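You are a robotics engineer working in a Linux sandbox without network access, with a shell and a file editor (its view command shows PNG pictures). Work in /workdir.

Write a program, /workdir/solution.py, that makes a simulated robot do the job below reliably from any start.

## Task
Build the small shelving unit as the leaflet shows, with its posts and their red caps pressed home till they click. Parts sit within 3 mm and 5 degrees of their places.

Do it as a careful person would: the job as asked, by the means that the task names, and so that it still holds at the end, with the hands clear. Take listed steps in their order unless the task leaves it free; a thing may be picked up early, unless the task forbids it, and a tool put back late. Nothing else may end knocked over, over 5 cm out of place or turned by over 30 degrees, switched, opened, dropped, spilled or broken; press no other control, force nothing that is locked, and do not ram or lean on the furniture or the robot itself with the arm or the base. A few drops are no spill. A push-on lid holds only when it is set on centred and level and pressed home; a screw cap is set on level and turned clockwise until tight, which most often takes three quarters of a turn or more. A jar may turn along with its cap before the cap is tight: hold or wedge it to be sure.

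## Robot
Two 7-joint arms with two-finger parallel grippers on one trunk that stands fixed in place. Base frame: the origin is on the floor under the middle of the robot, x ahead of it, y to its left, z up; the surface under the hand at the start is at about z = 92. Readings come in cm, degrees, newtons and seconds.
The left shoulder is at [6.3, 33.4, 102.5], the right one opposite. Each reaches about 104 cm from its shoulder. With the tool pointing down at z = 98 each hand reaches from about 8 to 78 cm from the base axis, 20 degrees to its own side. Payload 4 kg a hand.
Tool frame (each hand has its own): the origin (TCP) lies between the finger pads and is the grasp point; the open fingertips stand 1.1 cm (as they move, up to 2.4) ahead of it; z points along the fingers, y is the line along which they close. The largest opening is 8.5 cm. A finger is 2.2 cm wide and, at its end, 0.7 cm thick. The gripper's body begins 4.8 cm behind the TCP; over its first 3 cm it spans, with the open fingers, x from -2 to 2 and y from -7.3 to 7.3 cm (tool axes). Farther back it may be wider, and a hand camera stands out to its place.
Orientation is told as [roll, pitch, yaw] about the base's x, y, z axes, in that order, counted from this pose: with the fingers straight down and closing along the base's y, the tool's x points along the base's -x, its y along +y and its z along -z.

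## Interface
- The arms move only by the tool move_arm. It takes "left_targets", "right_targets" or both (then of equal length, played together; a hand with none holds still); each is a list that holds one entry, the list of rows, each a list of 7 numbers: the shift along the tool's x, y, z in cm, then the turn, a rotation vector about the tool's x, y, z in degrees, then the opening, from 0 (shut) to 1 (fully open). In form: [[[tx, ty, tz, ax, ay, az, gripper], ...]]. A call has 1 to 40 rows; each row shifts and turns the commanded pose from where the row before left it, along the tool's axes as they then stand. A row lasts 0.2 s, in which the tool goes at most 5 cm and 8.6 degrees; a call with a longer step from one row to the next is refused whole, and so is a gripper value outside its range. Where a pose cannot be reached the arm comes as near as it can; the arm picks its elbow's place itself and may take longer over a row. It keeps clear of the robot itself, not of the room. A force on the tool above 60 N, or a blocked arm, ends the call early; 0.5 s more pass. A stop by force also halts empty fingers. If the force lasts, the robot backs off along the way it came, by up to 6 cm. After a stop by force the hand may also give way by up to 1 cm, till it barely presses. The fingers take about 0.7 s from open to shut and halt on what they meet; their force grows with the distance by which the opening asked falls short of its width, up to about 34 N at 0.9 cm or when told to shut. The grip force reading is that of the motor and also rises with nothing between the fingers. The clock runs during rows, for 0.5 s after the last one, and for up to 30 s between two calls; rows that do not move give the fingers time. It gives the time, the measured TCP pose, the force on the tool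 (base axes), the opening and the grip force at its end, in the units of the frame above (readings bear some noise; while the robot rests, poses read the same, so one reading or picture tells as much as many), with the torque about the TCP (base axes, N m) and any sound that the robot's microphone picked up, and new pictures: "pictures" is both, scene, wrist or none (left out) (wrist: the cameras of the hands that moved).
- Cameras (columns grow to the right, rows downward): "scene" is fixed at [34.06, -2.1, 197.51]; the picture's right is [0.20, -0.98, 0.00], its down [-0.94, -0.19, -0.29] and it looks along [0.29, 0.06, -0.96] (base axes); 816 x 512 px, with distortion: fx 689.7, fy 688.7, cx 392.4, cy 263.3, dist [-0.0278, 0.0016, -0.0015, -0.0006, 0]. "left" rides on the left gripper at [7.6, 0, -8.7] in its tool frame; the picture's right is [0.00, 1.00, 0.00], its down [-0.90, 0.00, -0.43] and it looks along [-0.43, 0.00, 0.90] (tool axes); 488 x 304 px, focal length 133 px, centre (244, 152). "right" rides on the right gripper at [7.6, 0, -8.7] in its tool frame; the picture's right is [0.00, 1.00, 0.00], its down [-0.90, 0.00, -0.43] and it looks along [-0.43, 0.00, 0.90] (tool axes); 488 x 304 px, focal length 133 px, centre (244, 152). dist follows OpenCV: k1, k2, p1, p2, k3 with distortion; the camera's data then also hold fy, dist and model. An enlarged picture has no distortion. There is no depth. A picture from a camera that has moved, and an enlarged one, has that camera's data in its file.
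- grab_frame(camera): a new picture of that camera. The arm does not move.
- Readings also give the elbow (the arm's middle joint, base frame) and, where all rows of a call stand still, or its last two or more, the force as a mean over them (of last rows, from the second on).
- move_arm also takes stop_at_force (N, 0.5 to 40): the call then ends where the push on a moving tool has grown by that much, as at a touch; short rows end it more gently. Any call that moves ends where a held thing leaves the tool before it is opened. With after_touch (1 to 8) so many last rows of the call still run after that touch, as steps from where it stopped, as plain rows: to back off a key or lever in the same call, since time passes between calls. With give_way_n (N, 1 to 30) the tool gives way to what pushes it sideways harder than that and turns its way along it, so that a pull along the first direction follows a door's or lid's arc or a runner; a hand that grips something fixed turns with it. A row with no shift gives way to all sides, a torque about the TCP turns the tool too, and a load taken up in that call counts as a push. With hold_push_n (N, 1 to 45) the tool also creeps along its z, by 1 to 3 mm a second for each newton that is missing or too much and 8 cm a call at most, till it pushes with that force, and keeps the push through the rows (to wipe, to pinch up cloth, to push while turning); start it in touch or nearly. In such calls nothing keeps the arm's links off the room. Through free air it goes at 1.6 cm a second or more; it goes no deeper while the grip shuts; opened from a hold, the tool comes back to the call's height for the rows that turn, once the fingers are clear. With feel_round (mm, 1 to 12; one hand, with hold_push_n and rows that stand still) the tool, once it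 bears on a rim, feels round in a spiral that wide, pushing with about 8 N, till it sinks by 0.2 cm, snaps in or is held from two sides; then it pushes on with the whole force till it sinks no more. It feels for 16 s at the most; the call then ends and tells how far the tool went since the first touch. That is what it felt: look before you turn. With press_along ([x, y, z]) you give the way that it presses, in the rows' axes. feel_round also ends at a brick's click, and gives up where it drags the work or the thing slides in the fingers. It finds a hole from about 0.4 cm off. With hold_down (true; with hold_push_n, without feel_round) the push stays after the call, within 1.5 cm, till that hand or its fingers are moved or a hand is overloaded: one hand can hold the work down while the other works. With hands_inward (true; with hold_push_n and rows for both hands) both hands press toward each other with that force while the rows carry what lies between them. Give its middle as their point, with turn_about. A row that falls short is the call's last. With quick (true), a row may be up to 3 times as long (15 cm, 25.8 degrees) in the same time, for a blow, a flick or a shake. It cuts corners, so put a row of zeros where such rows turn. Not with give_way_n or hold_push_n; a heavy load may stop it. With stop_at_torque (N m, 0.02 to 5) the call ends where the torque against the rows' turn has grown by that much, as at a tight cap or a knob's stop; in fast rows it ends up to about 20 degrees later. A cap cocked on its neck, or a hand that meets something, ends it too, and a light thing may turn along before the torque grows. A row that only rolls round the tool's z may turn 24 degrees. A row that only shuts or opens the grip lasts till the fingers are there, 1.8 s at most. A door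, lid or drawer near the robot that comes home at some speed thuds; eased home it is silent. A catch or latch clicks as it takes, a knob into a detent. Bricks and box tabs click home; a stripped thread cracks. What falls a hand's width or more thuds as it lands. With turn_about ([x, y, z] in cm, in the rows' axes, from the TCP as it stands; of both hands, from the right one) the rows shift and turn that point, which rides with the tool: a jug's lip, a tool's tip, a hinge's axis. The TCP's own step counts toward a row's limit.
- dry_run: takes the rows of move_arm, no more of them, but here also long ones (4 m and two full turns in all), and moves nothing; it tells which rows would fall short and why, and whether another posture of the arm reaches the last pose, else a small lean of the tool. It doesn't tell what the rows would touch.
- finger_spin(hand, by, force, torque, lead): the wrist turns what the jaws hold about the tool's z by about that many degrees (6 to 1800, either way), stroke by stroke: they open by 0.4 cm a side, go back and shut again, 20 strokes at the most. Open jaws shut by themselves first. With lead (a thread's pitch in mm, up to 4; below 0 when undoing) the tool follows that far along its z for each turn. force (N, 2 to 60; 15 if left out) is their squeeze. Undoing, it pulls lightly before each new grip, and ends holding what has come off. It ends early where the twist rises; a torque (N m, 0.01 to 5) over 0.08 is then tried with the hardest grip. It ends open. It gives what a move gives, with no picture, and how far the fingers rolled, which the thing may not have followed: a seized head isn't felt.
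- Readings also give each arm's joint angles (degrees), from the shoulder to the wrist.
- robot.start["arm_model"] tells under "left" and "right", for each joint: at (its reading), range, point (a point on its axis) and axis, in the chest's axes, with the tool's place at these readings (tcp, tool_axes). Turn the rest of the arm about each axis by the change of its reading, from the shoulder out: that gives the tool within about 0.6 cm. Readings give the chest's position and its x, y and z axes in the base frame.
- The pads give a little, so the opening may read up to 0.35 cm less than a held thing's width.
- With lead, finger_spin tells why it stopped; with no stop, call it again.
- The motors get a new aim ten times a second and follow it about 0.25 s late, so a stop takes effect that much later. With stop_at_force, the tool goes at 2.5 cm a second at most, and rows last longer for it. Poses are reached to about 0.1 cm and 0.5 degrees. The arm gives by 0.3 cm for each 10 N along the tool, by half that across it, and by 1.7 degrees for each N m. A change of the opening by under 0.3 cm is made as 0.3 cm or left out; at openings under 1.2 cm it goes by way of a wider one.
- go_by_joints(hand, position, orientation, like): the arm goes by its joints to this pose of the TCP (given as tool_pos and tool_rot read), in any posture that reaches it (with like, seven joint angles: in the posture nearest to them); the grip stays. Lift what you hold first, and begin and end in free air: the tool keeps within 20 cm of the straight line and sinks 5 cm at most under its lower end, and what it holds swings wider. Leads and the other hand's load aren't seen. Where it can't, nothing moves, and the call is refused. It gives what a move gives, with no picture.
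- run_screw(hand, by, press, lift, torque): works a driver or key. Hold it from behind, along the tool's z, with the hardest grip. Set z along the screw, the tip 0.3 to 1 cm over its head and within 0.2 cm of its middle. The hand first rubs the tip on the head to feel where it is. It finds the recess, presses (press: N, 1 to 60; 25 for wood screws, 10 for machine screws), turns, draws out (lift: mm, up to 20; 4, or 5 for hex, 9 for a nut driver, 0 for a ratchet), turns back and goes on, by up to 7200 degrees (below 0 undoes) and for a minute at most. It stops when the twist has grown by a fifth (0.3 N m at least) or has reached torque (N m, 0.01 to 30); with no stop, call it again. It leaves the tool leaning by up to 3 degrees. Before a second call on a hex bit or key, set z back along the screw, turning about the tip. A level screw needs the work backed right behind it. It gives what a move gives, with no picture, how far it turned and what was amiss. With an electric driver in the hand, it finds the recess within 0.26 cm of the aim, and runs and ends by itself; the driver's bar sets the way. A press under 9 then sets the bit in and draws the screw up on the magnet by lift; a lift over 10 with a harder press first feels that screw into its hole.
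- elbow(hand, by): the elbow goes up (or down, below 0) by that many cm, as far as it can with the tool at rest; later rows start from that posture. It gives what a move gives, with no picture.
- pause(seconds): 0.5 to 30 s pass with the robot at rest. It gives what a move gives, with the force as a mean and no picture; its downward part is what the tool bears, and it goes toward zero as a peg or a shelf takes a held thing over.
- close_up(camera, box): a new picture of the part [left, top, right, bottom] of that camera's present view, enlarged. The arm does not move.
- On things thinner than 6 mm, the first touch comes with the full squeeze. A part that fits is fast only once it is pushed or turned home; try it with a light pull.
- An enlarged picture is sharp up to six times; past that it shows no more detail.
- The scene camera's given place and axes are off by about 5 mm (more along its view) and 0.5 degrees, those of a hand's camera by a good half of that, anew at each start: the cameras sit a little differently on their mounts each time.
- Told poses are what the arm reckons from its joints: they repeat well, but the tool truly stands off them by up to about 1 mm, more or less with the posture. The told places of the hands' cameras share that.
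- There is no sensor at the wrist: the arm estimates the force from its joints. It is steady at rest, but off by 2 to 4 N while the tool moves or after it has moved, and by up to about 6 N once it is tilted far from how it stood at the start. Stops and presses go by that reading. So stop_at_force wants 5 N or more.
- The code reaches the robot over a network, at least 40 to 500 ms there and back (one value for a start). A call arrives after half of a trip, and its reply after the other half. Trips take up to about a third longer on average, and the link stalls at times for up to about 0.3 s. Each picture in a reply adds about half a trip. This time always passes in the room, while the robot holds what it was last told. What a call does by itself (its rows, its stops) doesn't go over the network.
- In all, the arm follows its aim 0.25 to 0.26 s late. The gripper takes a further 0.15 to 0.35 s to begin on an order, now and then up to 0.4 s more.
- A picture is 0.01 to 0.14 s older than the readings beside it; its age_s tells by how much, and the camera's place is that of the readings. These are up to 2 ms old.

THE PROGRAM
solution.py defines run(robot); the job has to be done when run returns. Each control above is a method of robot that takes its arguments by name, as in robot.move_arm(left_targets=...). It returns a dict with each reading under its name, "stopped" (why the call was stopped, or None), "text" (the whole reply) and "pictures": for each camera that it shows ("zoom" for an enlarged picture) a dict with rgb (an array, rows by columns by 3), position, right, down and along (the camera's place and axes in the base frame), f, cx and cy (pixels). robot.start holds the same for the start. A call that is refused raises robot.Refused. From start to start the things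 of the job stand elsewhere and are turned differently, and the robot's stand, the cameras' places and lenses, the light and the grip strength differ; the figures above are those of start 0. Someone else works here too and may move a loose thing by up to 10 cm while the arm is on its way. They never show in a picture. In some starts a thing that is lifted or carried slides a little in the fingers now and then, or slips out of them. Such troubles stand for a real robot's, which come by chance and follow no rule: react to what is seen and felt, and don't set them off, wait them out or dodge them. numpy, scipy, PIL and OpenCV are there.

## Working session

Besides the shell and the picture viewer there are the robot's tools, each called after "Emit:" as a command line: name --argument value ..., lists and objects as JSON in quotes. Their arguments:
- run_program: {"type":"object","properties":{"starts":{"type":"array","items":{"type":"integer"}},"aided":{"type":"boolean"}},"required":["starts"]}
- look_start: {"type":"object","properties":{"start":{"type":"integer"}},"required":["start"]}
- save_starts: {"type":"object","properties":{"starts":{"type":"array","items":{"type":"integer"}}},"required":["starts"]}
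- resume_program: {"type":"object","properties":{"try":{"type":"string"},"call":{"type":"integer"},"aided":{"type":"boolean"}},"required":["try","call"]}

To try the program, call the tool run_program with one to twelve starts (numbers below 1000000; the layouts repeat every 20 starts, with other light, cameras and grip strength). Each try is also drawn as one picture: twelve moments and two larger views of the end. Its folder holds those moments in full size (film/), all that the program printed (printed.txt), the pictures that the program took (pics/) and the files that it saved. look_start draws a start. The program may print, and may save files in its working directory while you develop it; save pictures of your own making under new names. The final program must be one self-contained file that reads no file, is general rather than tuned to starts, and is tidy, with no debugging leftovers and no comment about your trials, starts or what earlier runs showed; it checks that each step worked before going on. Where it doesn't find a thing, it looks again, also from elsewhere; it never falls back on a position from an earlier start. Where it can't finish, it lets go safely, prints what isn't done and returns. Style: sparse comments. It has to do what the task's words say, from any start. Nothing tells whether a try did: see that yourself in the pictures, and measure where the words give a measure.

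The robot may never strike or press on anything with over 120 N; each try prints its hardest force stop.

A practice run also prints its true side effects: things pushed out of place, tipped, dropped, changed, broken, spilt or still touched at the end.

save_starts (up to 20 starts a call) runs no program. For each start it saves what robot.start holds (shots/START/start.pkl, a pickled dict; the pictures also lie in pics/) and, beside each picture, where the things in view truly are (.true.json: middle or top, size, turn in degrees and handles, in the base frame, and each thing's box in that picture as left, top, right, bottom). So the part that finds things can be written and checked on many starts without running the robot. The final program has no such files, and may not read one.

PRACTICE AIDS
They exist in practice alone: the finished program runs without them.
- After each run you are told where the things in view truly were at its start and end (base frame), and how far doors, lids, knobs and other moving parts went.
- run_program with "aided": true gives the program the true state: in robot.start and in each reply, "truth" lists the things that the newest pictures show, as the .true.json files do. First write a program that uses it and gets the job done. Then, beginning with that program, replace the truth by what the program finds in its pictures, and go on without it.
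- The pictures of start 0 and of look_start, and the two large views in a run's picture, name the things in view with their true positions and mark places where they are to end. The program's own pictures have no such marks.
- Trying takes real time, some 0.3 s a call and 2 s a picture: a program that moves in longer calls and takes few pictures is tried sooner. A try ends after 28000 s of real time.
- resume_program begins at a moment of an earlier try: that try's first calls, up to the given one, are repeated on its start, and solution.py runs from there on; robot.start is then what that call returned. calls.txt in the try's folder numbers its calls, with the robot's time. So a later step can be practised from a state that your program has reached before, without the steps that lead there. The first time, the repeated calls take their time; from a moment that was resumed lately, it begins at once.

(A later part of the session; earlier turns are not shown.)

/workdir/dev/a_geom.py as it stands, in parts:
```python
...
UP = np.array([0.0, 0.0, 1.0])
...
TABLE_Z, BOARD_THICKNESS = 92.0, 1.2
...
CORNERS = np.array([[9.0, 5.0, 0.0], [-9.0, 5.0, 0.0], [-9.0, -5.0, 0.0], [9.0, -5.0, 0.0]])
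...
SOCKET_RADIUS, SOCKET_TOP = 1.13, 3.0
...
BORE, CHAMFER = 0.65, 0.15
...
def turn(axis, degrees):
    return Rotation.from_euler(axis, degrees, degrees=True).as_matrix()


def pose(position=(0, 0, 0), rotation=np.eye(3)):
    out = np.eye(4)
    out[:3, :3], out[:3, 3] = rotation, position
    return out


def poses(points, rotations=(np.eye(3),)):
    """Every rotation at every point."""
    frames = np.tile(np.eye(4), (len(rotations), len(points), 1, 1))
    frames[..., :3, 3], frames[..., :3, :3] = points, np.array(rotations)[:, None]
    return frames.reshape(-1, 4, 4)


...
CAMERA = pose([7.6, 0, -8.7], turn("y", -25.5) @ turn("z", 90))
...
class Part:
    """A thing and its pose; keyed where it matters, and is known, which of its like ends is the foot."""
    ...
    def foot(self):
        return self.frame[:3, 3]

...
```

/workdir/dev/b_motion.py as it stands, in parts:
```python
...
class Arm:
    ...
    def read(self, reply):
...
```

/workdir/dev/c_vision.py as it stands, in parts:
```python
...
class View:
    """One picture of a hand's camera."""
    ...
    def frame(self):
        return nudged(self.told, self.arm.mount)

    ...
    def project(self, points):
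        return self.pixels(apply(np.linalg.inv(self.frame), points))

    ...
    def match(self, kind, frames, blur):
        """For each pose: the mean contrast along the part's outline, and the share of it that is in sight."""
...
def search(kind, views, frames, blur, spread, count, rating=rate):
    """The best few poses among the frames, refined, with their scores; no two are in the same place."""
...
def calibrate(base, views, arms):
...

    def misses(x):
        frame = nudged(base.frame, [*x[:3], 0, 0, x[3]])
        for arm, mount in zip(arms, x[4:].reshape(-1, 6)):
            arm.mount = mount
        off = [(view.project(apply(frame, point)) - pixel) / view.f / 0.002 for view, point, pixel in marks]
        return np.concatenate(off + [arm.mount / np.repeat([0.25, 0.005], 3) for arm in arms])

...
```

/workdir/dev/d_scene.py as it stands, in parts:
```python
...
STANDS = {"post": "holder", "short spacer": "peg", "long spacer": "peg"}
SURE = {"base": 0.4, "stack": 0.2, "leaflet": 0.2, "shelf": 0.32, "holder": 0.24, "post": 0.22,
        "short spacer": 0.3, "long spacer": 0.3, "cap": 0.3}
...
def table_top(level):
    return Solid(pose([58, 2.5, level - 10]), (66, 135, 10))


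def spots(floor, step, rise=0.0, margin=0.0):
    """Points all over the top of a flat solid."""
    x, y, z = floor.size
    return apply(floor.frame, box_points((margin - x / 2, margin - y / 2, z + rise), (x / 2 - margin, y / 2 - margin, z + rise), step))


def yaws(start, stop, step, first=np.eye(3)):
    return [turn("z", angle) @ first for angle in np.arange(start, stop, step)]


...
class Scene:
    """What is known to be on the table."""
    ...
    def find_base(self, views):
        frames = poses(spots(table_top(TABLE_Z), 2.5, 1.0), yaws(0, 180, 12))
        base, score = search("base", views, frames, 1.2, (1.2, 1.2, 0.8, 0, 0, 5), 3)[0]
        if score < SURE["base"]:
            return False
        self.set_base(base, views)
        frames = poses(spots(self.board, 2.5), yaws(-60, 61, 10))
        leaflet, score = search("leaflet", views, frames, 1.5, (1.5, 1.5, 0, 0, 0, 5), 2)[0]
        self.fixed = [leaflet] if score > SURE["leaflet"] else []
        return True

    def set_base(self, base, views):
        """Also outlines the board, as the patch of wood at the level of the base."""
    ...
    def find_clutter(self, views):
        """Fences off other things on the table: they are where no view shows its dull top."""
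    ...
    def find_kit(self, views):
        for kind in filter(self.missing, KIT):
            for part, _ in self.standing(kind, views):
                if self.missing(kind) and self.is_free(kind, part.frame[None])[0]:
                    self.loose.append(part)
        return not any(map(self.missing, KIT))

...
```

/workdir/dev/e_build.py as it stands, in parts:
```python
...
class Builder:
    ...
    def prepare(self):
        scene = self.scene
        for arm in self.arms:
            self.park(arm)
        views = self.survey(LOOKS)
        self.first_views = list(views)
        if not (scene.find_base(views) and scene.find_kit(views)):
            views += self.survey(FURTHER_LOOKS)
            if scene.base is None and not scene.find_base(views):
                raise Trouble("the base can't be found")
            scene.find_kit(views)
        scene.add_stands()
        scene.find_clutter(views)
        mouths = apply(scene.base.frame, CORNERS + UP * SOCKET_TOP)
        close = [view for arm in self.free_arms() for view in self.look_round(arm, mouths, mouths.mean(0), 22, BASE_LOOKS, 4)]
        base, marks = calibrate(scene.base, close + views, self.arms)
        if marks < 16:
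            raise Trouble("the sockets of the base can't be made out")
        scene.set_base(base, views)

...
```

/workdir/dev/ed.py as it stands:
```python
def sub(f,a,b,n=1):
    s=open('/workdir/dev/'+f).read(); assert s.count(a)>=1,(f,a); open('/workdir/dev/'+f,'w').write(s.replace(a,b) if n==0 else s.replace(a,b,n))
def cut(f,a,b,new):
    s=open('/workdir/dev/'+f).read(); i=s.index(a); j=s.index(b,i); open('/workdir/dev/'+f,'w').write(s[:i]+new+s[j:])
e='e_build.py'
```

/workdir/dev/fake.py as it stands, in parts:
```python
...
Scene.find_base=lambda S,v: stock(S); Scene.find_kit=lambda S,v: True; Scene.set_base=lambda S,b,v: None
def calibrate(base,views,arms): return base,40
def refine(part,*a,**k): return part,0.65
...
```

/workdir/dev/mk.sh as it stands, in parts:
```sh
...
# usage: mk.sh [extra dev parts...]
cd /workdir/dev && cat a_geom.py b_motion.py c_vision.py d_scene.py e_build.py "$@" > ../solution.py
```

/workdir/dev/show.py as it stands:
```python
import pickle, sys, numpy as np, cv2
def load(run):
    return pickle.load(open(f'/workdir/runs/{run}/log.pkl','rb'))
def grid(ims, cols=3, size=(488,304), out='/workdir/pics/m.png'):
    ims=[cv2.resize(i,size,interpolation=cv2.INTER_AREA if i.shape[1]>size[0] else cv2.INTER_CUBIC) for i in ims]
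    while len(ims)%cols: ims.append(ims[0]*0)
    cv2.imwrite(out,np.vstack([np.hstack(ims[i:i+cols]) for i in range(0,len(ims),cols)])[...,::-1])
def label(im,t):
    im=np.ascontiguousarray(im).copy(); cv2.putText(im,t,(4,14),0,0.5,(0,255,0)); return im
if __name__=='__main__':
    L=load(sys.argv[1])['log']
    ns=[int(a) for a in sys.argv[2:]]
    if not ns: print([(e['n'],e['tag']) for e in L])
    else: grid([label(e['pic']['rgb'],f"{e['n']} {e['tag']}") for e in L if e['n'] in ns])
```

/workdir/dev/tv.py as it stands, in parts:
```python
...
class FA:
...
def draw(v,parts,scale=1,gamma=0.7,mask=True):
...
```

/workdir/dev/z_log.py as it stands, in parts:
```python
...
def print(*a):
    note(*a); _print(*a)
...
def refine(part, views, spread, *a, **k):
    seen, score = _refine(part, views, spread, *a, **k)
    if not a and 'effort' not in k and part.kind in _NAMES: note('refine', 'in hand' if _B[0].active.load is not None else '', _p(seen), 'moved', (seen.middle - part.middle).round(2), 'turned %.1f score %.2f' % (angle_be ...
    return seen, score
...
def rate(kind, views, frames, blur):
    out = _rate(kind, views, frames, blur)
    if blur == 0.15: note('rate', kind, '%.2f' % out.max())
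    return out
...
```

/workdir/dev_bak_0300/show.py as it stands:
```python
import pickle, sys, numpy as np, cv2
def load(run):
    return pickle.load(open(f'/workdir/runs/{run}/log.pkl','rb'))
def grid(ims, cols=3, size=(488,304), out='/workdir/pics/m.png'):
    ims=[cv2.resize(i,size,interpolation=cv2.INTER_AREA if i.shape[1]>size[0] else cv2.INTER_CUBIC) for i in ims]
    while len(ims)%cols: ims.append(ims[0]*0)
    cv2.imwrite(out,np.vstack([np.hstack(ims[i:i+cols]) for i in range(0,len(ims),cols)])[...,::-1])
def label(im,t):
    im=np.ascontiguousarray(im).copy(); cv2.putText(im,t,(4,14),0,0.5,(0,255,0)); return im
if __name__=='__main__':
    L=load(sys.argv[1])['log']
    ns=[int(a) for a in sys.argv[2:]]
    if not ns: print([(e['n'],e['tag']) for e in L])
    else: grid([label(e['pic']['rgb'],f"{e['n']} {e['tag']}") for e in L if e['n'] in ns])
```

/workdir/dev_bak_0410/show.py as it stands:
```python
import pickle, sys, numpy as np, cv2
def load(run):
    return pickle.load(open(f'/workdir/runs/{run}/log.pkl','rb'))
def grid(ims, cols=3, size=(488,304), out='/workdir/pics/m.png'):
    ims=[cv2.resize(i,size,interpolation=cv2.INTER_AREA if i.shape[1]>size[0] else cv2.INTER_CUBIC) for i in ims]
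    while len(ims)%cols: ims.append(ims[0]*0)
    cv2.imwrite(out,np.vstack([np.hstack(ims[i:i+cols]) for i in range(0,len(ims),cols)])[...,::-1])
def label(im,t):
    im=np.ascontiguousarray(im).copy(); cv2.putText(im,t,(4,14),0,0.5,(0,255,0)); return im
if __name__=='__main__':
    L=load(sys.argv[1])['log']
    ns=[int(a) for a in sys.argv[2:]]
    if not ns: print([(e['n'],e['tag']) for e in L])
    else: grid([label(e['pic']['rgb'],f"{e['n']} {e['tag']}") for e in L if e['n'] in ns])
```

```bash
cd /workdir/runs/020_start56 && ls . pics | head -50; cut -c1-200 moves.txt | head -40
```

```text
.:
calls.txt
film
film.png
moves.txt
pics
printed.txt
solution.py

pics:
000_left.json
000_left.png
000_right.json
000_right.png
000_scene.json
000_scene.png
006_zoom.json
006_zoom.png
008_zoom.json
008_zoom.png
011_zoom.json
011_zoom.png
014_zoom.json
014_zoom.png
016_zoom.json
016_zoom.png
020_zoom.json
020_zoom.png
022_zoom.json
022_zoom.png
025_zoom.json
025_zoom.png
028_zoom.json
028_zoom.png
030_zoom.json
030_zoom.png
033_zoom.json
033_zoom.png
037_zoom.json
037_zoom.png
  #1 7s go l [35.97, 46.03, 125.96] [0.0, 15.1, 179.9] F [0.9, 0.4, 1.3] w 8.53 0.2 dq 1  
  #2 14s go r [36.0, -46.03, 126.02] [0.2, 14.8, -179.8] F [0.9, 1.5, -1.0] w 8.53 0.0 dq 6  
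  #3 16s go l [33.95, 35.97, 122.02] [0.1, 15.1, -179.9] F [1.2, 2.4, 0.6] w 8.53 0.0 dq 1  
  #5 18s go l [50.03, 32.01, 122.02] [0.0, 25.0, 179.8] F [0.0, 0.5, 0.2] w 8.53 0.0 dq 5  
  #7 23s go l [64.02, 30.03, 121.95] [0.1, 24.8, 110.2] F [1.3, 0.0, 0.5] w 8.53 0.0 dq 2  
  #9 30s go l [49.98, 7.98, 122.09] [0.0, 24.9, 179.9] F [1.5, 0.2, -0.3] w 8.53 0.1 dq 4  
  #11 32s go l [33.97, 12.03, 122.04] [-0.1, 15.1, 179.8] F [2.1, 0.8, 0.3] w 8.53 0.1 dq 7  
  #13 38s go l [35.99, 46.03, 126.0] [0.0, 14.9, -179.9] F [1.1, 1.0, 0.9] w 8.53 0.0 dq 3  
  #14 40s go r [33.97, -35.99, 122.0] [0.1, 15.2, -180.0] F [0.6, -1.3, -0.1] w 8.53 0.0 dq 2  
  #16 42s go r [50.01, -31.94, 121.96] [0.2, 24.9, 179.9] F [1.3, 0.2, -0.2] w 8.53 0.1 dq 2  
  #18 47s go r [64.05, -29.98, 121.97] [-0.2, 24.8, -110.0] F [-0.2, 0.3, 0.8] w 8.53 0.2 dq 2  
  #20 54s go r [50.01, -7.97, 122.07] [-0.1, 25.0, -179.9] F [-0.4, -0.5, 1.4] w 8.53 0.1 dq 3  
  #22 56s go r [34.01, -11.99, 121.99] [-0.2, 15.0, -179.9] F [-0.4, -0.1, -0.7] w 8.53 0.1 dq 0  
  #24 74s go r [55.97, -44.06, 124.0] [-0.1, 10.0, 169.9] F [-0.5, 0.3, -1.3] w 8.53 0.0 dq 2  
  #26 77s go r [35.97, -45.97, 125.97] [0.2, 15.1, -179.7] F [1.4, -0.8, 0.8] w 8.53 0.0 dq 3  
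  #27 80s go l [56.03, 43.94, 123.98] [0.1, 9.9, -170.1] F [0.6, 1.9, -0.2] w 8.53 0.0 dq 2  
Traceback (most recent call last):
  File "solution.py", line 1713, in g
    try: return f(self)
                ~^^^^^^
  File "solution.py", line 1597, in build
    self.prepare()
    ~~~~~~~~~~~~^^
  File "solution.py", line 1247, in prepare
    raise Trouble("the base can't be found")
<run_path>.Trouble: the base can't be found

Stopped: the base can't be found.
  #29 100s go l [35.92, 46.05, 126.01] [-0.1, 14.9, -179.9] F [1.8, 1.4, -0.3] w 8.53 0.1 dq 1  
Not done, still to be fitted: 2 x shelf, 4 x long spacer, 4 x short spacer, 4 x cap, 4 x post
cpu 32 pictures 12 calls 29
```

View /workdir/runs/020_start56/film.png

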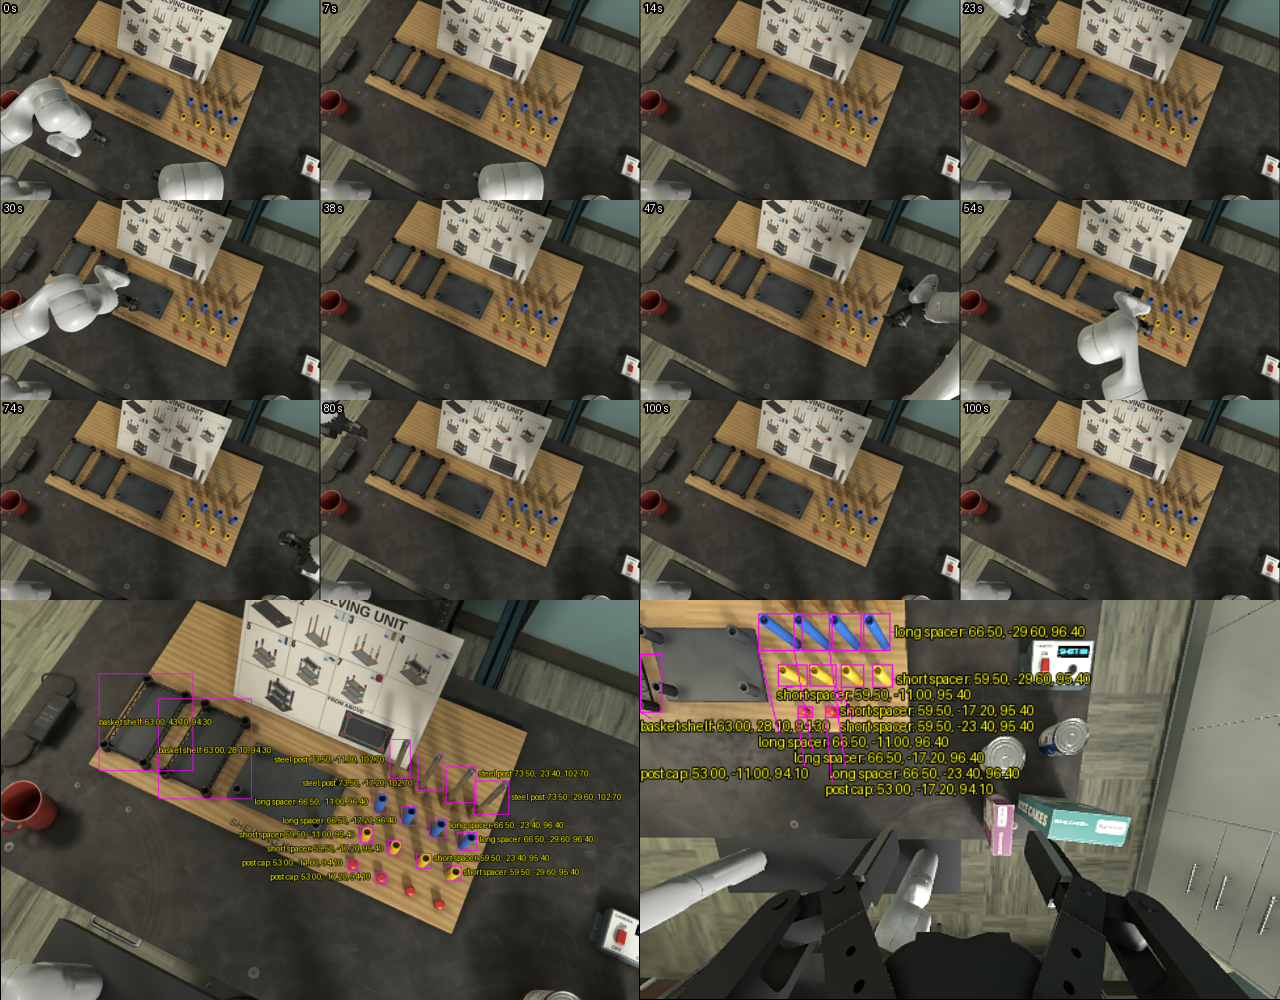

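```bash
cd /tmp && export OMP_NUM_THREADS=1 OPENBLAS_NUM_THREADS=1 && cat /workdir/runs/020_start56/pics/006_zoom.json; echo; cat > /tmp/t62.py <<'E'
import sys; sys.path.insert(0,'/workdir/dev')
from tv import *
import json,glob
def views_of(run,n=10):
    V=[]
    for f in sorted(glob.glob(f'/workdir/runs/{run}/pics/*_zoom.json'))[:n]:
        j=json.load(open(f)); j['rgb']=cv2.imread(f[:-4]+'png')[...,::-1]
        a=FA('left'); a.width=8.5
        told=pose(j['position'],np.array([j['right'],j['down'],j['along']]).T); a.frame=told@np.linalg.inv(CAMERA)
        V.append(View(j,a,35))
    return V
if __name__=='__main__':
    V=views_of('020_start56')
    frames = poses(spots(table_top(TABLE_Z), 2.5, 1.0), yaws(0, 180, 12))
    t=time.time()
    for p,s in search("base", V, frames, 1.2, (1.2, 1.2, 0.8, 0, 0, 5), 3): print(p.foot,p.frame[:2,0],s)
    print(time.time()-t)
    true=Part('base',pose([62,8,93.2],turn('z',90)))
    print(rate('base',V,true.frame[None],0.08), refine(true,V,(0.3,0.3,0.3,0,0,1))[1],[round(rate('base',[v],true.frame[None],0.08)[0],2) for v in V])
    grid([draw(v,[true]) for v in V[:9]],3)
E
timeout 500 python /tmp/t62.py
```

```text
{"position": [39.09, 36.01, 132.29], "right": [0.0007, -1.0, 0.0046], "down": [-0.9834, 0.0001, 0.1814], "along": [-0.1814, -0.0046, -0.9834], "f": 266.5, "cx": 244.0, "cy": 252.0, "age_s": 0.039}
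[61.49  7.97 92.72] [0. 1.] 0.3965466451362615
[62.4  27.98 91.69] [ 1. -0.] 0.3485227765060032
[63.82 21.45 91.84] [0.94 0.35] 0.1570286330357484
8.128068447113037
[0.31] 0.39522410939058006 [np.float64(0.13), np.float64(0.24), np.float64(0.28), np.float64(0.15), np.float64(0.04), np.float64(0.0), np.float64(0.53), np.float64(0.21), np.float64(0.53), np.float64(0.3)]
```

View /workdir/pics/m.png

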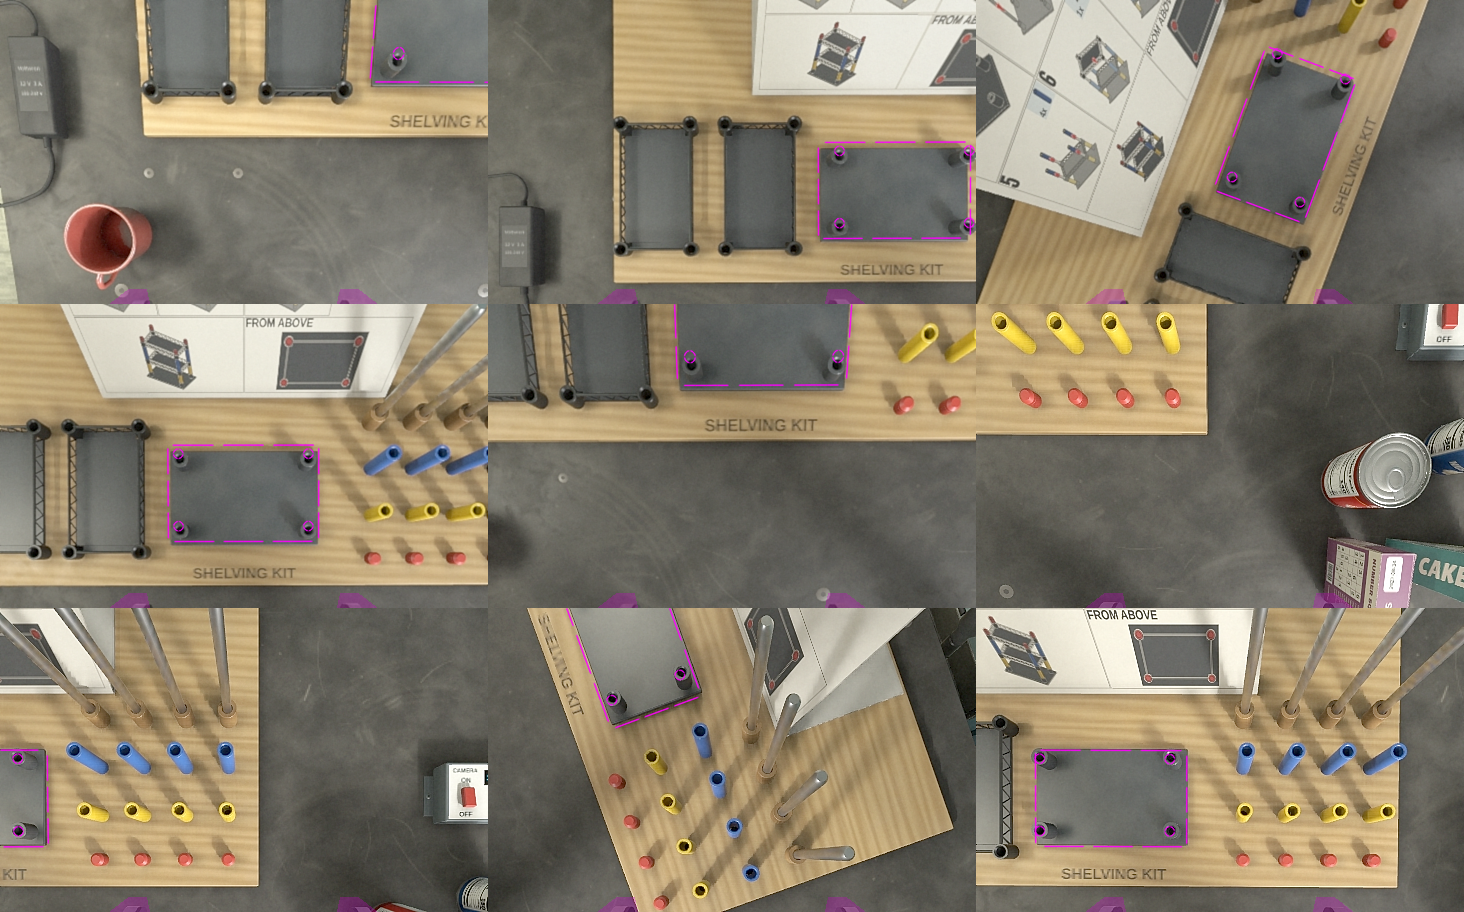

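```bash
cd /tmp && export OMP_NUM_THREADS=1 OPENBLAS_NUM_THREADS=1 && cat > /tmp/e2.py <<'E'
import sys; sys.path.insert(0,'/workdir/dev')
from ed import *
c='c_vision.py'; d='d_scene.py'
cut(c,'def calibrate(','    def misses(x):','''def base_in(view, base):
    """Where one view shows the base, allowing for a camera that is not calibrated, and the score."""
    return refine(base, [view], (0.6, 0.6, 0, 0, 0, 1.5), 0.08, 30)


def calibrate(base, views):
    """Finds the base, the board's height and how each camera sits on its mount from the sockets in all views."""
    arms, marks, mouth = list(dict.fromkeys(view.arm for view in views)), [], UP * (SOCKET_TOP - CHAMFER)
    for view in views:
        frame = base_in(view, base)[0].frame
        for corner in CORNERS:
            socket, score = refine(Part("socket", frame @ pose(corner)), [view], (0.25, 0.25, 0, 0, 0, 0))
            if score > 0.3:
                marks.append((view, corner + mouth, view.project(socket.foot + mouth)))

''')
cut(d,'        base, score = search("base"','        frames = poses(spots(self.board, 2.5), yaws(-60','''        rivals = [base for base, _ in search("base", views, frames, 1.2, (1.2, 1.2, 0.8, 0, 0, 5), 4)]
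        scores = [np.sort([base_in(view, base)[1] for view in views])[-4:].mean() for base in rivals]
        if max(scores) < SURE["base"]:
            return False
        self.set_base(calibrate(rivals[np.argmax(scores)], views)[0], views)
''')
sub(e,'calibrate(scene.base, close + views, self.arms)','calibrate(scene.base, close + views)')
sub('fake.py','def calibrate(base,views,arms)','def calibrate(base,views)')
E
python /tmp/e2.py; cat > /tmp/t63.py <<'E'
import sys; sys.path.insert(0,'/workdir/dev')
from tv import *
import json,glob,os
def views_of(run,n=10):
    V=[]; arms={s:FA(s) for s in('left','right')}
    for f in sorted(glob.glob(f'{run}/pics/*_zoom.json'))[:n]:
        j=json.load(open(f)); j['rgb']=cv2.imread(f[:-4]+'png')[...,::-1]
        a=arms['left' if j['position'][1]>0 else 'right']; a.width=8.5
        told=pose(j['position'],np.array([j['right'],j['down'],j['along']]).T); a.frame=told@np.linalg.inv(CAMERA)
        V.append(View(j,a,35))
    return V,arms
if __name__=='__main__':
  runs=sorted(glob.glob('/workdir/runs/0*_start*'))[::-1]; k=int(sys.argv[1])
  for run in runs[k:int(sys.argv[2]):2]:
    V,arms=views_of(run)
    if len(V)<10 or abs(V[0].told[0,3]-39)>1: continue
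    t=time.time()
    frames = poses(spots(table_top(TABLE_Z), 2.5, 1.0), yaws(0, 180, 12))
    F=search("base", V, frames, 1.2, (1.2, 1.2, 0.8, 0, 0, 5), 4)
    sc=np.array([np.sort([base_in(v,b)[1] for v in V])[-4:].mean() for b,_ in F])
    base,marks=calibrate(F[sc.argmax()][0],V)
    print(run[-11:],np.array([s for _,s in F[:2]]),sc,base.foot-(62,8,93.2),marks,'%.2f'%rate('base',V,base.frame[None],0.08)[0],*[a.mount[:3] for a in arms.values()],'%.0f'%(time.time()-t),flush=True)
E
(timeout 560 python /tmp/t63.py 0 44 > /tmp/o0.txt 2>&1 & timeout 560 python /tmp/t63.py 1 44 > /tmp/o1.txt 2>&1; wait); sort /tmp/o0.txt /tmp/o1.txt
```

```text
015_start40 [0.57 0.36] [0.58 0.36 0.32 0.2 ] [0.06 0.1  0.2 ] 25 0.62 [-0.12  0.14 -0.47] [-0.23 -0.18  0.24] 13
015_start41 [0.54 0.39] [0.59 0.38 0.33 0.19] [-0.09  0.05 -0.08] 23 0.61 [-0.12 -0.01 -0.34] [ 0.06 -0.15 -0.13] 14
016_start42 [0.54 0.39] [0.63 0.39 0.33 0.22] [-0.1  -0.06 -0.04] 25 0.66 [ 0.07 -0.32  0.05] [ 0.06  0.13 -0.04] 15
016_start43 [0.62 0.4 ] [0.61 0.39 0.33 0.2 ] [0.09 0.04 0.18] 25 0.63 [-0.09 -0.29  0.24] [ 0.14 -0.02 -0.11] 14
016_start44 [0.44 0.28] [0.59 0.27 0.11 0.19] [-0.    0.07 -0.04] 25 0.62 [-0.11 -0.4  -0.08] [ 0.01 -0.01  0.06] 15
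016_start45 [0.61 0.37] [0.6  0.36 0.28 0.2 ] [-0.1  -0.04 -0.02] 25 0.63 [-0.04 -0.12 -0.11] [-0.08 -0.02  0.22] 16
017_start42 [0.54 0.39] [0.63 0.39 0.34 0.22] [-0.08 -0.04 -0.01] 25 0.66 [ 0.09 -0.28  0.04] [ 0.04  0.09 -0.06] 16
017_start44 [0.45 0.28] [0.59 0.27 0.21 0.1 ] [-0.04  0.09 -0.04] 25 0.62 [-0.14 -0.4  -0.12] [ 0.02 -0.07  0.08] 15
017_start46 [0.55 0.38] [0.6  0.38 0.32 0.19] [-0.06  0.05  0.18] 25 0.63 [-0.14  0.11 -0.03] [-0.25 -0.09 -0.12] 17
017_start47 [0.57 0.38] [0.59 0.36 0.31 0.31] [ 0.03 -0.02 -0.05] 25 0.63 [ 0.33  0.24 -0.05] [0.01 0.18 0.23] 14
018_start48 [0.63 0.4 ] [0.62 0.38 0.33 0.19] [-0.07 -0.15 -0.01] 25 0.65 [ 0.18 -0.06  0.02] [ 0.1   0.13 -0.01] 17
018_start49 [0.6  0.33] [0.59 0.3  0.19 0.09] [-0.11 -0.01 -0.38] 25 0.63 [ 0.    0.08 -0.23] [-0.32 -0.05  0.14] 15
018_start50 [0.49 0.38] [0.57 0.36 0.3  0.19] [-0.14 -0.01 -0.06] 25 0.60 [0.07 0.15 0.11] [ 0.07 -0.06 -0.27] 15
018_start51 [0.58 0.39] [0.61 0.37 0.31 0.2 ] [-0.05 -0.11 -0.2 ] 25 0.65 [ 0.14  0.05 -0.09] [-0.03  0.27  0.09] 19
019_start52 [0.67 0.41] [0.65 0.4  0.34 0.22] [-0.17  0.08 -0.09] 25 0.67 [0.09 0.02 0.23] [ 0.05  0.1  -0.11] 16
019_start53 [0.46 0.34] [0.54 0.31 0.37 0.18] [-0.05 -0.08 -0.16] 25 0.62 [ 0.02 -0.33  0.67] [ 0.1   0.03 -0.51] 17
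019_start54 [0.46 0.33] [0.56 0.3  0.32 0.36] [-0.09 -0.01  0.07] 25 0.62 [ 0.31 -0.12  0.45] [ 0.12 -0.01 -0.52] 15
019_start55 [0.59 0.39] [0.58 0.37 0.31 0.19] [0.02 0.03 0.27] 25 0.62 [ 0.09 -0.19  0.07] [ 0.02 -0.15  0.32] 13
020_start56 [0.4  0.38] [0.59 0.32 0.37 0.23] [-0.14 -0.09  0.1 ] 25 0.64 [-0.01 -0.27 -0.51] [-0.11  0.15  0.37] 14
020_start57 [0.59 0.38] [0.63 0.33 0.39 0.34] [ 0.04  0.14 -0.34] 25 0.67 [-0.02  0.19  0.21] [-0.28  0.11  0.14] 13
020_start58 [0.58 0.39] [0.6  0.38 0.34 0.2 ] [-0.08 -0.22  0.04] 25 0.63 [ 0.11 -0.17 -0.14] [-0.01  0.19  0.07] 15
020_start59 [0.53 0.39] [0.59 0.38 0.33 0.2 ] [-0.11 -0.01 -0.09] 25 0.64 [ 0.33 -0.03 -0.12] [-0.12  0.11  0.18] 15
020_start60 [0.64 0.39] [0.63 0.38 0.34 0.2 ] [-0.07  0.04 -0.07] 25 0.66 [ 0.1  -0.05  0.27] [-0.23  0.14 -0.12] 13
020_start61 [0.55 0.37] [0.6  0.38 0.33 0.31] [ 0.04 -0.05  0.01] 25 0.63 [-0.02 -0.14  0.49] [-0.39  0.    0.11] 13
```

```bash
cd /tmp && export OMP_NUM_THREADS=1 OPENBLAS_NUM_THREADS=1 && sed -i 's/SURE = {"base": 0.4,/SURE = {"base": 0.45,/' /workdir/dev/d_scene.py && cat > /tmp/t64.py <<'E'
import sys; k,n=map(int,sys.argv[1:3]); __name__='x'
exec(open('/tmp/t63.py').read())
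YS=(-11,-17.2,-23.4,-29.6)
TR={k:np.array([(x,y) for y in YS]) for k,x in (("post",73.5),("holder",73.5),("long spacer",66.5),("short spacer",59.5),("cap",53))}; TR['shelf']=np.array([(63,28.1),(63,43.1)]); TR['leaflet']=np.array([(76.8,7.9)])
_s=search; REC={}
def search(kind,*a,**kw):
    o=_s(kind,*a,**kw); REC[kind]=o; return o
_r=refine
def refine(part,views,spread,*a,**kw):
    o=_r(part,views,spread,*a,**kw)
    if part.kind=='post': REC.setdefault('post',[]).append(o)
    return o
runs=sorted(glob.glob('/workdir/runs/0*_start*'))[::-1]
for run in runs[k:n:2]:
    V,arms=views_of(run)
    if len(V)<10 or abs(V[0].told[0,3]-39)>1: continue
    S=Scene(); REC.clear(); S.find_base(V); ok=S.find_kit(V); S.find_clutter(V); out=[]
    for kind,T in TR.items():
        d=np.array([np.linalg.norm(T-p.foot[:2],axis=1).min() for p,_ in REC[kind]]); s=np.array([s for _,s in REC[kind]])
        out.append('%s %.2f/%.2f e%.2f'%(kind[:4],s[d<1.5].min(),s[d>=1.5].max(initial=0),d[d<1.5].max()))
    print(run[-7:],ok,' '.join(out),np.array(S.board.size[:2]).round(),len(S.clutter),flush=True)
E
(timeout 570 python /tmp/t64.py 0 24 > /tmp/o0.txt 2>&1 & timeout 570 python /tmp/t64.py 1 24 > /tmp/o1.txt 2>&1; wait); sort /tmp/o0.txt /tmp/o1.txt
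```

```text
                                                                     ~~~^^^^^^
                                                                     ~~~^^^^^^
    d=np.array([np.linalg.norm(T-p.foot[:2],axis=1).min() for p,_ in REC[kind]]); s=np.array([s for _,s in REC[kind]])
    d=np.array([np.linalg.norm(T-p.foot[:2],axis=1).min() for p,_ in REC[kind]]); s=np.array([s for _,s in REC[kind]])
  File "/tmp/t64.py", line 19, in <module>
  File "/tmp/t64.py", line 19, in <module>
KeyError: 'post'
KeyError: 'post'
Traceback (most recent call last):
Traceback (most recent call last):
```

```bash
cd /tmp && cat > /tmp/sc.py <<'E'
import re,glob,sys,numpy as np,collections
np.set_printoptions(precision=2,suppress=True,linewidth=200)
R=collections.defaultdict(list)
for f in sorted(glob.glob('/workdir/runs/*/moves.txt')):
    if int(f.split('/')[3][:3])<int(sys.argv[1]): continue
    for l in open(f):
        m=re.match(r'refine (in hand)? ?([a-z ]+?) \[.*score ([-\d.]+)',l)
        if m: R['refine',m[1] or '',m[2]].append(float(m[3]))
        m=re.match(r'rate ([a-z ]+) ([-\d.]+)',l)
        if m: R['rate',m[1]].append(float(m[2]))
        m=re.match(r'sight_stack.*shift ([\d.]+) score ([-\d.]+) (\d+) views',l)
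        if m: R['stack score',min(int(m[3]),2)].append(float(m[2])); R['stack -shift',min(int(m[3]),2)].append(-float(m[1]))
        m=re.match(r'identify ([a-z ]+?) \[.*score ([-\d.]+)',l)
        if m: R['identify',m[1]].append(float(m[2]))
for k in sorted(R,key=str): a=np.sort(R[k]); print(k,len(a),a[:12],'med %.2f'%np.median(a))
E
python /tmp/sc.py 18; python /tmp/st.py 20 | tail -20
```

```text
('identify', 'cap') 40 [0.01 0.01 0.02 0.13 0.18 0.25 0.55 0.56 0.56 0.56 0.57 0.57] med 0.60
('identify', 'long spacer') 6 [0.59 0.6  0.61 0.62 0.62 0.62] med 0.61
('identify', 'post') 2 [0.27 0.54] med 0.41
('identify', 'shelf') 84 [0.09 0.09 0.09 0.09 0.09 0.09 0.09 0.1  0.1  0.11 0.11 0.11] med 0.17
('identify', 'short spacer') 6 [0.47 0.48 0.57 0.59 0.64 0.64] med 0.58
('rate', 'cap') 35 [0.55 0.56 0.56 0.56 0.56 0.56 0.56 0.56 0.57 0.57 0.57 0.57] med 0.57
('rate', 'long spacer') 43 [0.33 0.34 0.34 0.34 0.34 0.34 0.35 0.35 0.35 0.35 0.35 0.35] med 0.36
('rate', 'post') 52 [0.34 0.37 0.38 0.39 0.39 0.39 0.4  0.4  0.4  0.4  0.4  0.41] med 0.42
('rate', 'shelf') 20 [0.4  0.43 0.43 0.46 0.46 0.46 0.47 0.47 0.47 0.47 0.48 0.48] med 0.47
('rate', 'short spacer') 55 [0.   0.21 0.23 0.24 0.25 0.25 0.25 0.27 0.27 0.28 0.3  0.31] med 0.35
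('refine', '', 'cap') 82 [0.   0.54 0.55 0.55 0.55 0.56 0.56 0.56 0.56 0.56 0.56 0.56] med 0.57
('refine', '', 'long spacer') 92 [0.52 0.52 0.52 0.52 0.52 0.52 0.52 0.52 0.52 0.52 0.53 0.53] med 0.54
('refine', '', 'post') 87 [0.32 0.34 0.35 0.36 0.36 0.36 0.36 0.37 0.37 0.37 0.37 0.38] med 0.42
('refine', '', 'shelf') 66 [0.05 0.08 0.35 0.35 0.35 0.36 0.36 0.37 0.37 0.38 0.38 0.38] med 0.40
('refine', '', 'short spacer') 114 [0.38 0.4  0.4  0.41 0.42 0.43 0.44 0.45 0.47 0.47 0.47 0.47] med 0.51
('refine', 'in hand', 'cap') 35 [0.48 0.49 0.5  0.5  0.51 0.51 0.51 0.51 0.51 0.51 0.52 0.52] med 0.54
('refine', 'in hand', 'long spacer') 43 [0.46 0.48 0.48 0.49 0.49 0.49 0.49 0.49 0.49 0.5  0.51 0.51] med 0.53
('refine', 'in hand', 'shelf') 22 [0.49 0.49 0.49 0.49 0.49 0.5  0.51 0.51 0.52 0.53 0.53 0.54] med 0.54
('refine', 'in hand', 'short spacer') 52 [0.49 0.49 0.49 0.5  0.5  0.5  0.51 0.51 0.51 0.51 0.51 0.51] med 0.52
('stack -shift', 1) 202 [-0.57 -0.49 -0.39 -0.37 -0.32 -0.31 -0.28 -0.26 -0.25 -0.25 -0.25 -0.24] med -0.11
('stack -shift', 2) 60 [-0.13 -0.12 -0.11 -0.1  -0.1  -0.09 -0.08 -0.08 -0.08 -0.08 -0.08 -0.08] med -0.06
('stack score', 1) 202 [0.22 0.22 0.23 0.23 0.23 0.23 0.25 0.26 0.27 0.27 0.27 0.27] med 0.37
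('stack score', 2) 60 [0.29 0.31 0.31 0.31 0.32 0.33 0.33 0.34 0.34 0.34 0.34 0.34] med 0.36
020_start57 cap first touch: [-0.06, -0.08, -0.74]', 'ST
post 20 20 [0.23 0.14 0.14 0.14 0.12 0.1  0.1  0.09]
short spacer 20 20 [0.13 0.09 0.09 0.09 0.09 0.07 0.07 0.07]
shelf 10 10 [0.12 0.11 0.11 0.09 0.08 0.07 0.06 0.05]
long spacer 20 20 [0.11 0.1  0.09 0.09 0.07 0.07 0.06 0.05]
cap 20 20 [0.15 0.08 0.08 0.07 0.07 0.06 0.06 0.06]
```

```bash
cd /tmp && export OMP_NUM_THREADS=1 OPENBLAS_NUM_THREADS=1 && sed -i 's/^runs=sorted/import tv; tv.search=search; tv.refine=refine\nruns=sorted/' /tmp/t64.py && (timeout 570 python /tmp/t64.py 0 24 > /tmp/o0.txt 2>&1 & timeout 570 python /tmp/t64.py 1 24 > /tmp/o1.txt 2>&1; wait); sort /tmp/o0.txt /tmp/o1.txt; grep -h "^identify shelf" /workdir/runs/0{17,18,19,20}*/moves.txt | awk '{for(i=1;i<=NF;i++) if($i=="score" && $(i+1)>0.24) print}' | cut -c1-150
```

```text
start42 True post 0.36/0.25 e0.13 hold 0.49/0.44 e0.08 long 0.62/0.15 e0.12 shor 0.59/0.13 e0.07 cap 0.68/0.13 e0.08 shel 0.53/0.33 e0.18 leaf 0.53/0.46 e0.10 [49. 84.] 26
start42 True post 0.37/0.24 e0.12 hold 0.48/0.43 e0.11 long 0.62/0.15 e0.11 shor 0.60/0.15 e0.10 cap 0.68/0.15 e0.09 shel 0.53/0.34 e0.18 leaf 0.52/0.47 e0.11 [49. 84.] 26
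start43 True post 0.33/0.23 e0.10 hold 0.48/0.49 e0.12 long 0.66/0.15 e0.05 shor 0.63/0.15 e0.13 cap 0.66/0.09 e0.13 shel 0.52/0.34 e0.23 leaf 0.57/0.51 e0.18 [84. 49.] 28
start44 True post 0.39/0.23 e0.15 hold 0.46/0.46 e0.22 long 0.65/0.15 e0.07 shor 0.55/0.12 e0.20 cap 0.66/0.10 e0.16 shel 0.47/0.31 e0.21 leaf 0.59/0.48 e0.31 [49. 85.] 21
start44 True post 0.39/0.24 e0.18 hold 0.46/0.45 e0.19 long 0.65/0.15 e0.10 shor 0.53/0.15 e0.22 cap 0.66/0.10 e0.17 shel 0.47/0.33 e0.20 leaf 0.58/0.48 e0.33 [84. 48.] 21
start45 True post 0.39/0.25 e0.09 hold 0.46/0.44 e0.08 long 0.65/0.15 e0.08 shor 0.58/0.15 e0.09 cap 0.67/0.11 e0.05 shel 0.48/0.33 e0.06 leaf 0.57/0.47 e0.17 [84. 48.] 20
start46 True post 0.36/0.24 e0.11 hold 0.47/0.45 e0.16 long 0.64/0.14 e0.07 shor 0.51/0.15 e0.22 cap 0.67/0.11 e0.18 shel 0.50/0.31 e0.07 leaf 0.58/0.50 e0.21 [84. 48.] 23
start47 True post 0.38/0.24 e0.08 hold 0.45/0.42 e0.14 long 0.69/0.15 e0.07 shor 0.39/0.15 e0.13 cap 0.62/0.07 e0.10 shel 0.50/0.33 e0.18 leaf 0.64/0.50 e0.21 [84. 48.] 23
start48 True post 0.35/0.23 e0.15 hold 0.50/0.43 e0.12 long 0.65/0.15 e0.18 shor 0.55/0.16 e0.12 cap 0.63/0.11 e0.14 shel 0.52/0.34 e0.16 leaf 0.58/0.48 e0.06 [84. 49.] 24
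start49 True post 0.38/0.25 e0.08 hold 0.48/0.48 e0.06 long 0.67/0.14 e0.14 shor 0.57/0.15 e0.08 cap 0.65/0.07 e0.07 shel 0.49/0.31 e0.07 leaf 0.59/0.49 e0.32 [84. 48.] 21
start50 True post 0.34/0.23 e0.09 hold 0.48/0.46 e0.11 long 0.65/0.14 e0.14 shor 0.60/0.15 e0.10 cap 0.63/0.06 e0.09 shel 0.48/0.32 e0.07 leaf 0.61/0.17 e0.25 [84. 48.] 23
start51 True post 0.38/0.24 e0.12 hold 0.49/0.47 e0.14 long 0.69/0.15 e0.18 shor 0.59/0.15 e0.11 cap 0.66/0.07 e0.12 shel 0.51/0.33 e0.13 leaf 0.60/0.51 e0.12 [48. 84.] 23
start52 True post 0.35/0.24 e0.15 hold 0.47/0.44 e0.14 long 0.67/0.15 e0.12 shor 0.64/0.18 e0.18 cap 0.67/0.11 e0.15 shel 0.53/0.36 e0.27 leaf 0.59/0.49 e0.22 [84. 48.] 28
start53 True post 0.34/0.22 e0.07 hold 0.47/0.43 e0.12 long 0.63/0.15 e0.12 shor 0.43/0.13 e0.07 cap 0.60/0.07 e0.10 shel 0.49/0.33 e0.09 leaf 0.57/0.50 e0.16 [84. 48.] 26
start54 True post 0.38/0.24 e0.08 hold 0.51/0.49 e0.16 long 0.69/0.14 e0.11 shor 0.63/0.15 e0.14 cap 0.67/0.07 e0.12 shel 0.48/0.32 e0.05 leaf 0.61/0.52 e0.12 [48. 84.] 26
start55 True post 0.36/0.23 e0.10 hold 0.48/0.49 e0.05 long 0.65/0.14 e0.05 shor 0.59/0.15 e0.07 cap 0.65/0.06 e0.04 shel 0.49/0.33 e0.25 leaf 0.55/0.20 e0.23 [48. 84.] 21
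start56 True post 0.34/0.25 e0.14 hold 0.49/0.41 e0.12 long 0.67/0.15 e0.16 shor 0.65/0.15 e0.09 cap 0.69/0.09 e0.12 shel 0.51/0.32 e0.25 leaf 0.61/0.50 e0.04 [84. 48.] 28
start57 True post 0.34/0.23 e0.08 hold 0.46/0.40 e0.23 long 0.64/0.15 e0.08 shor 0.47/0.18 e0.17 cap 0.63/0.11 e0.15 shel 0.54/0.35 e0.20 leaf 0.58/0.48 e0.42 [85. 48.] 22
start58 True post 0.32/0.22 e0.23 hold 0.48/0.49 e0.28 long 0.61/0.15 e0.31 shor 0.53/0.16 e0.27 cap 0.63/0.09 e0.28 shel 0.52/0.34 e0.31 leaf 0.61/0.19 e0.02 [48. 84.] 25
start59 True post 0.35/0.24 e0.14 hold 0.50/0.43 e0.05 long 0.67/0.15 e0.12 shor 0.62/0.15 e0.05 cap 0.67/0.06 e0.08 shel 0.50/0.34 e0.08 leaf 0.59/0.50 e0.03 [84. 48.] 22
start60 True post 0.37/0.25 e0.10 hold 0.47/0.45 e0.06 long 0.64/0.15 e0.09 shor 0.61/0.16 e0.04 cap 0.67/0.09 e0.04 shel 0.53/0.35 e0.09 leaf 0.50/0.50 e0.10 [48. 85.] 23
start61 True post 0.36/0.23 e0.14 hold 0.49/0.45 e0.14 long 0.68/0.15 e0.15 shor 0.58/0.15 e0.10 cap 0.64/0.09 e0.10 shel 0.51/0.34 e0.16 leaf 0.61/0.53 e0.14 [48. 84.] 21
identify shelf [ 61.84   7.96 110.54] ax [0.01 0.01 1.  ] score 0.43 3 views ERR [-0.06 -0.04  0.04] tilt 0/1
identify shelf [62.94 43.04 94.16] ax [0.   0.01 1.  ] score 0.48 3 views ERR [-0.06 -0.06 -0.14] tilt 0/0
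identify shelf [62.96 43.04 94.14] ax [0.   0.01 1.  ] score 0.49 3 views ERR [-0.04 -0.06 -0.16] tilt 0/0
identify shelf [58.84 34.44 94.24] ax [0. 0. 1.] score 0.45 3 views ERR [ 0.04 -0.06 -0.06] tilt 0/0
identify shelf [58.81 34.46 94.16] ax [0. 0. 1.] score 0.44 3 views ERR [ 0.01 -0.04 -0.14] tilt 0/0
identify shelf [58.83 34.46 94.15] ax [0. 0. 1.] score 0.45 3 views ERR [ 0.03 -0.04 -0.15] tilt 0/0
identify shelf [58.84 34.45 94.11] ax [0. 0. 1.] score 0.45 3 views ERR [ 0.04 -0.05 -0.19] tilt 0/0
identify shelf [58.83 34.46 94.13] ax [0. 0. 1.] score 0.45 3 views ERR [ 0.03 -0.04 -0.17] tilt 0/0
identify shelf [58.75 34.48 94.15] ax [0. 0. 1.] score 0.45 3 views ERR [-0.05 -0.02 -0.15] tilt 0/0
identify shelf [58.77 34.47 94.13] ax [0. 0. 1.] score 0.45 3 views ERR [-0.03 -0.03 -0.17] tilt 0/0
identify shelf [58.78 34.49 94.14] ax [0.01 0.   1.  ] score 0.44 3 views ERR [-0.02 -0.01 -0.16] tilt 0/0
identify shelf [58.76 34.47 94.14] ax [0. 0. 1.] score 0.45 3 views ERR [-0.04 -0.03 -0.16] tilt 0/0
identify shelf [58.77 34.46 94.14] ax [0.01 0.   1.  ] score 0.44 3 views ERR [-0.03 -0.04 -0.16] tilt 0/0
identify shelf [67.68 38.23 94.24] ax [0. 0. 1.] score 0.47 3 views ERR [-0.02  0.03 -0.06] tilt 0/0
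identify shelf [67.67 38.24 94.1 ] ax [0.   0.01 1.  ] score 0.47 3 views ERR [-0.03  0.04 -0.2 ] tilt 0/1
identify shelf [67.66 38.22 94.15] ax [0.01 0.01 1.  ] score 0.47 3 views ERR [-0.04  0.02 -0.15] tilt 0/1
identify shelf [67.67 38.23 94.13] ax [0.01 0.01 1.  ] score 0.46 3 views ERR [-0.03  0.03 -0.17] tilt 0/1
identify shelf [47.16 -6.27 93.35] ax [-0.2  -0.06  0.98] score 0.29 3 views ERR [ 0.06 -0.17 -0.75] tilt 7/12
identify shelf [47.14 -5.95 93.84] ax [-0.14  0.03  0.99] score 0.27 3 views ERR [ 0.04  0.15 -0.26] tilt 7/8
identify shelf [47.19 -6.27 93.44] ax [-0.2  -0.05  0.98] score 0.29 3 views ERR [ 0.09 -0.17 -0.66] tilt 7/12
identify shelf [47.12 -5.92 93.82] ax [-0.15  0.03  0.99] score 0.27 3 views ERR [ 0.02  0.18 -0.28] tilt 7/9
identify shelf [47.17 -6.27 93.45] ax [-0.2  -0.05  0.98] score 0.29 3 views ERR [ 0.07 -0.17 -0.65] tilt 7/12
identify shelf [47.14 -5.95 93.88] ax [-0.13  0.03  0.99] score 0.27 3 views ERR [ 0.04  0.15 -0.22] tilt 7/7
identify shelf [47.1  -5.97 93.8 ] ax [-0.13  0.01  0.99] score 0.29 3 views ERR [ 0.    0.13 -0.3 ] tilt 7/7
identify shelf [47.11 -5.94 93.83] ax [-0.14  0.03  0.99] score 0.27 3 views ERR [ 0.01  0.16 -0.27] tilt 7/8
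identify shelf [47.17 -6.26 93.39] ax [-0.19 -0.06  0.98] score 0.29 3 views ERR [ 0.07 -0.16 -0.71] tilt 7/12
identify shelf [47.12 -5.93 93.87] ax [-0.13  0.03  0.99] score 0.27 3 views ERR [ 0.02  0.17 -0.23] tilt 7/8
identify shelf [47.17 -6.25 93.36] ax [-0.2  -0.06  0.98] score 0.29 3 views ERR [ 0.07 -0.15 -0.74] tilt 7/12
identify shelf [47.14 -5.93 93.89] ax [-0.12  0.03  0.99] score 0.27 3 views ERR [ 0.04  0.17 -0.21] tilt 7/7
identify shelf [65.41 22.58 98.25] ax [0.05 0.68 0.73] score 0.49 3 views ERR [-0.09  0.08  0.15] tilt 42/43
identify shelf [65.32 23.49 96.1 ] ax [0.03 0.26 0.96] score 0.43 3 views ERR [-0.18  0.09  0.2 ] tilt 16/15
identify shelf [65.31 23.47 96.1 ] ax [0.03 0.27 0.96] score 0.41 3 views ERR [-0.19  0.07  0.2 ] tilt 16/16
identify shelf [65.3  23.48 96.12] ax [0.03 0.26 0.96] score 0.42 3 views ERR [-0.2   0.08  0.22] tilt 16/15
identify shelf [63.29 27.56 94.32] ax [ 0. -0.  1.] score 0.47 3 views ERR [-0.01 -0.04  0.02] tilt 0/0
identify shelf [63.16 27.88 94.28] ax [ 0. -0.  1.] score 0.46 3 views ERR [ 0.06 -0.02 -0.02] tilt 0/0
identify shelf [55.86 32.27 94.28] ax [0. 0. 1.] score 0.40 3 views ERR [-0.04  0.07 -0.02] tilt 0/0
identify shelf [63.1  26.5  94.26] ax [ 0. -0.  1.] score 0.46 3 views ERR [ 0.1   0.1  -0.04] tilt 0/0
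identify shelf [63.1  26.61 94.26] ax [ 0. -0.  1.] score 0.46 3 views ERR [ 0.1   0.11 -0.04] tilt 0/0
identify shelf [62.42 40.52 94.27] ax [ 0. -0.  1.] score 0.47 2 views 
identify shelf [67.99 40.09 94.37] ax [ 0. -0.  1.] score 0.49 3 views 
```

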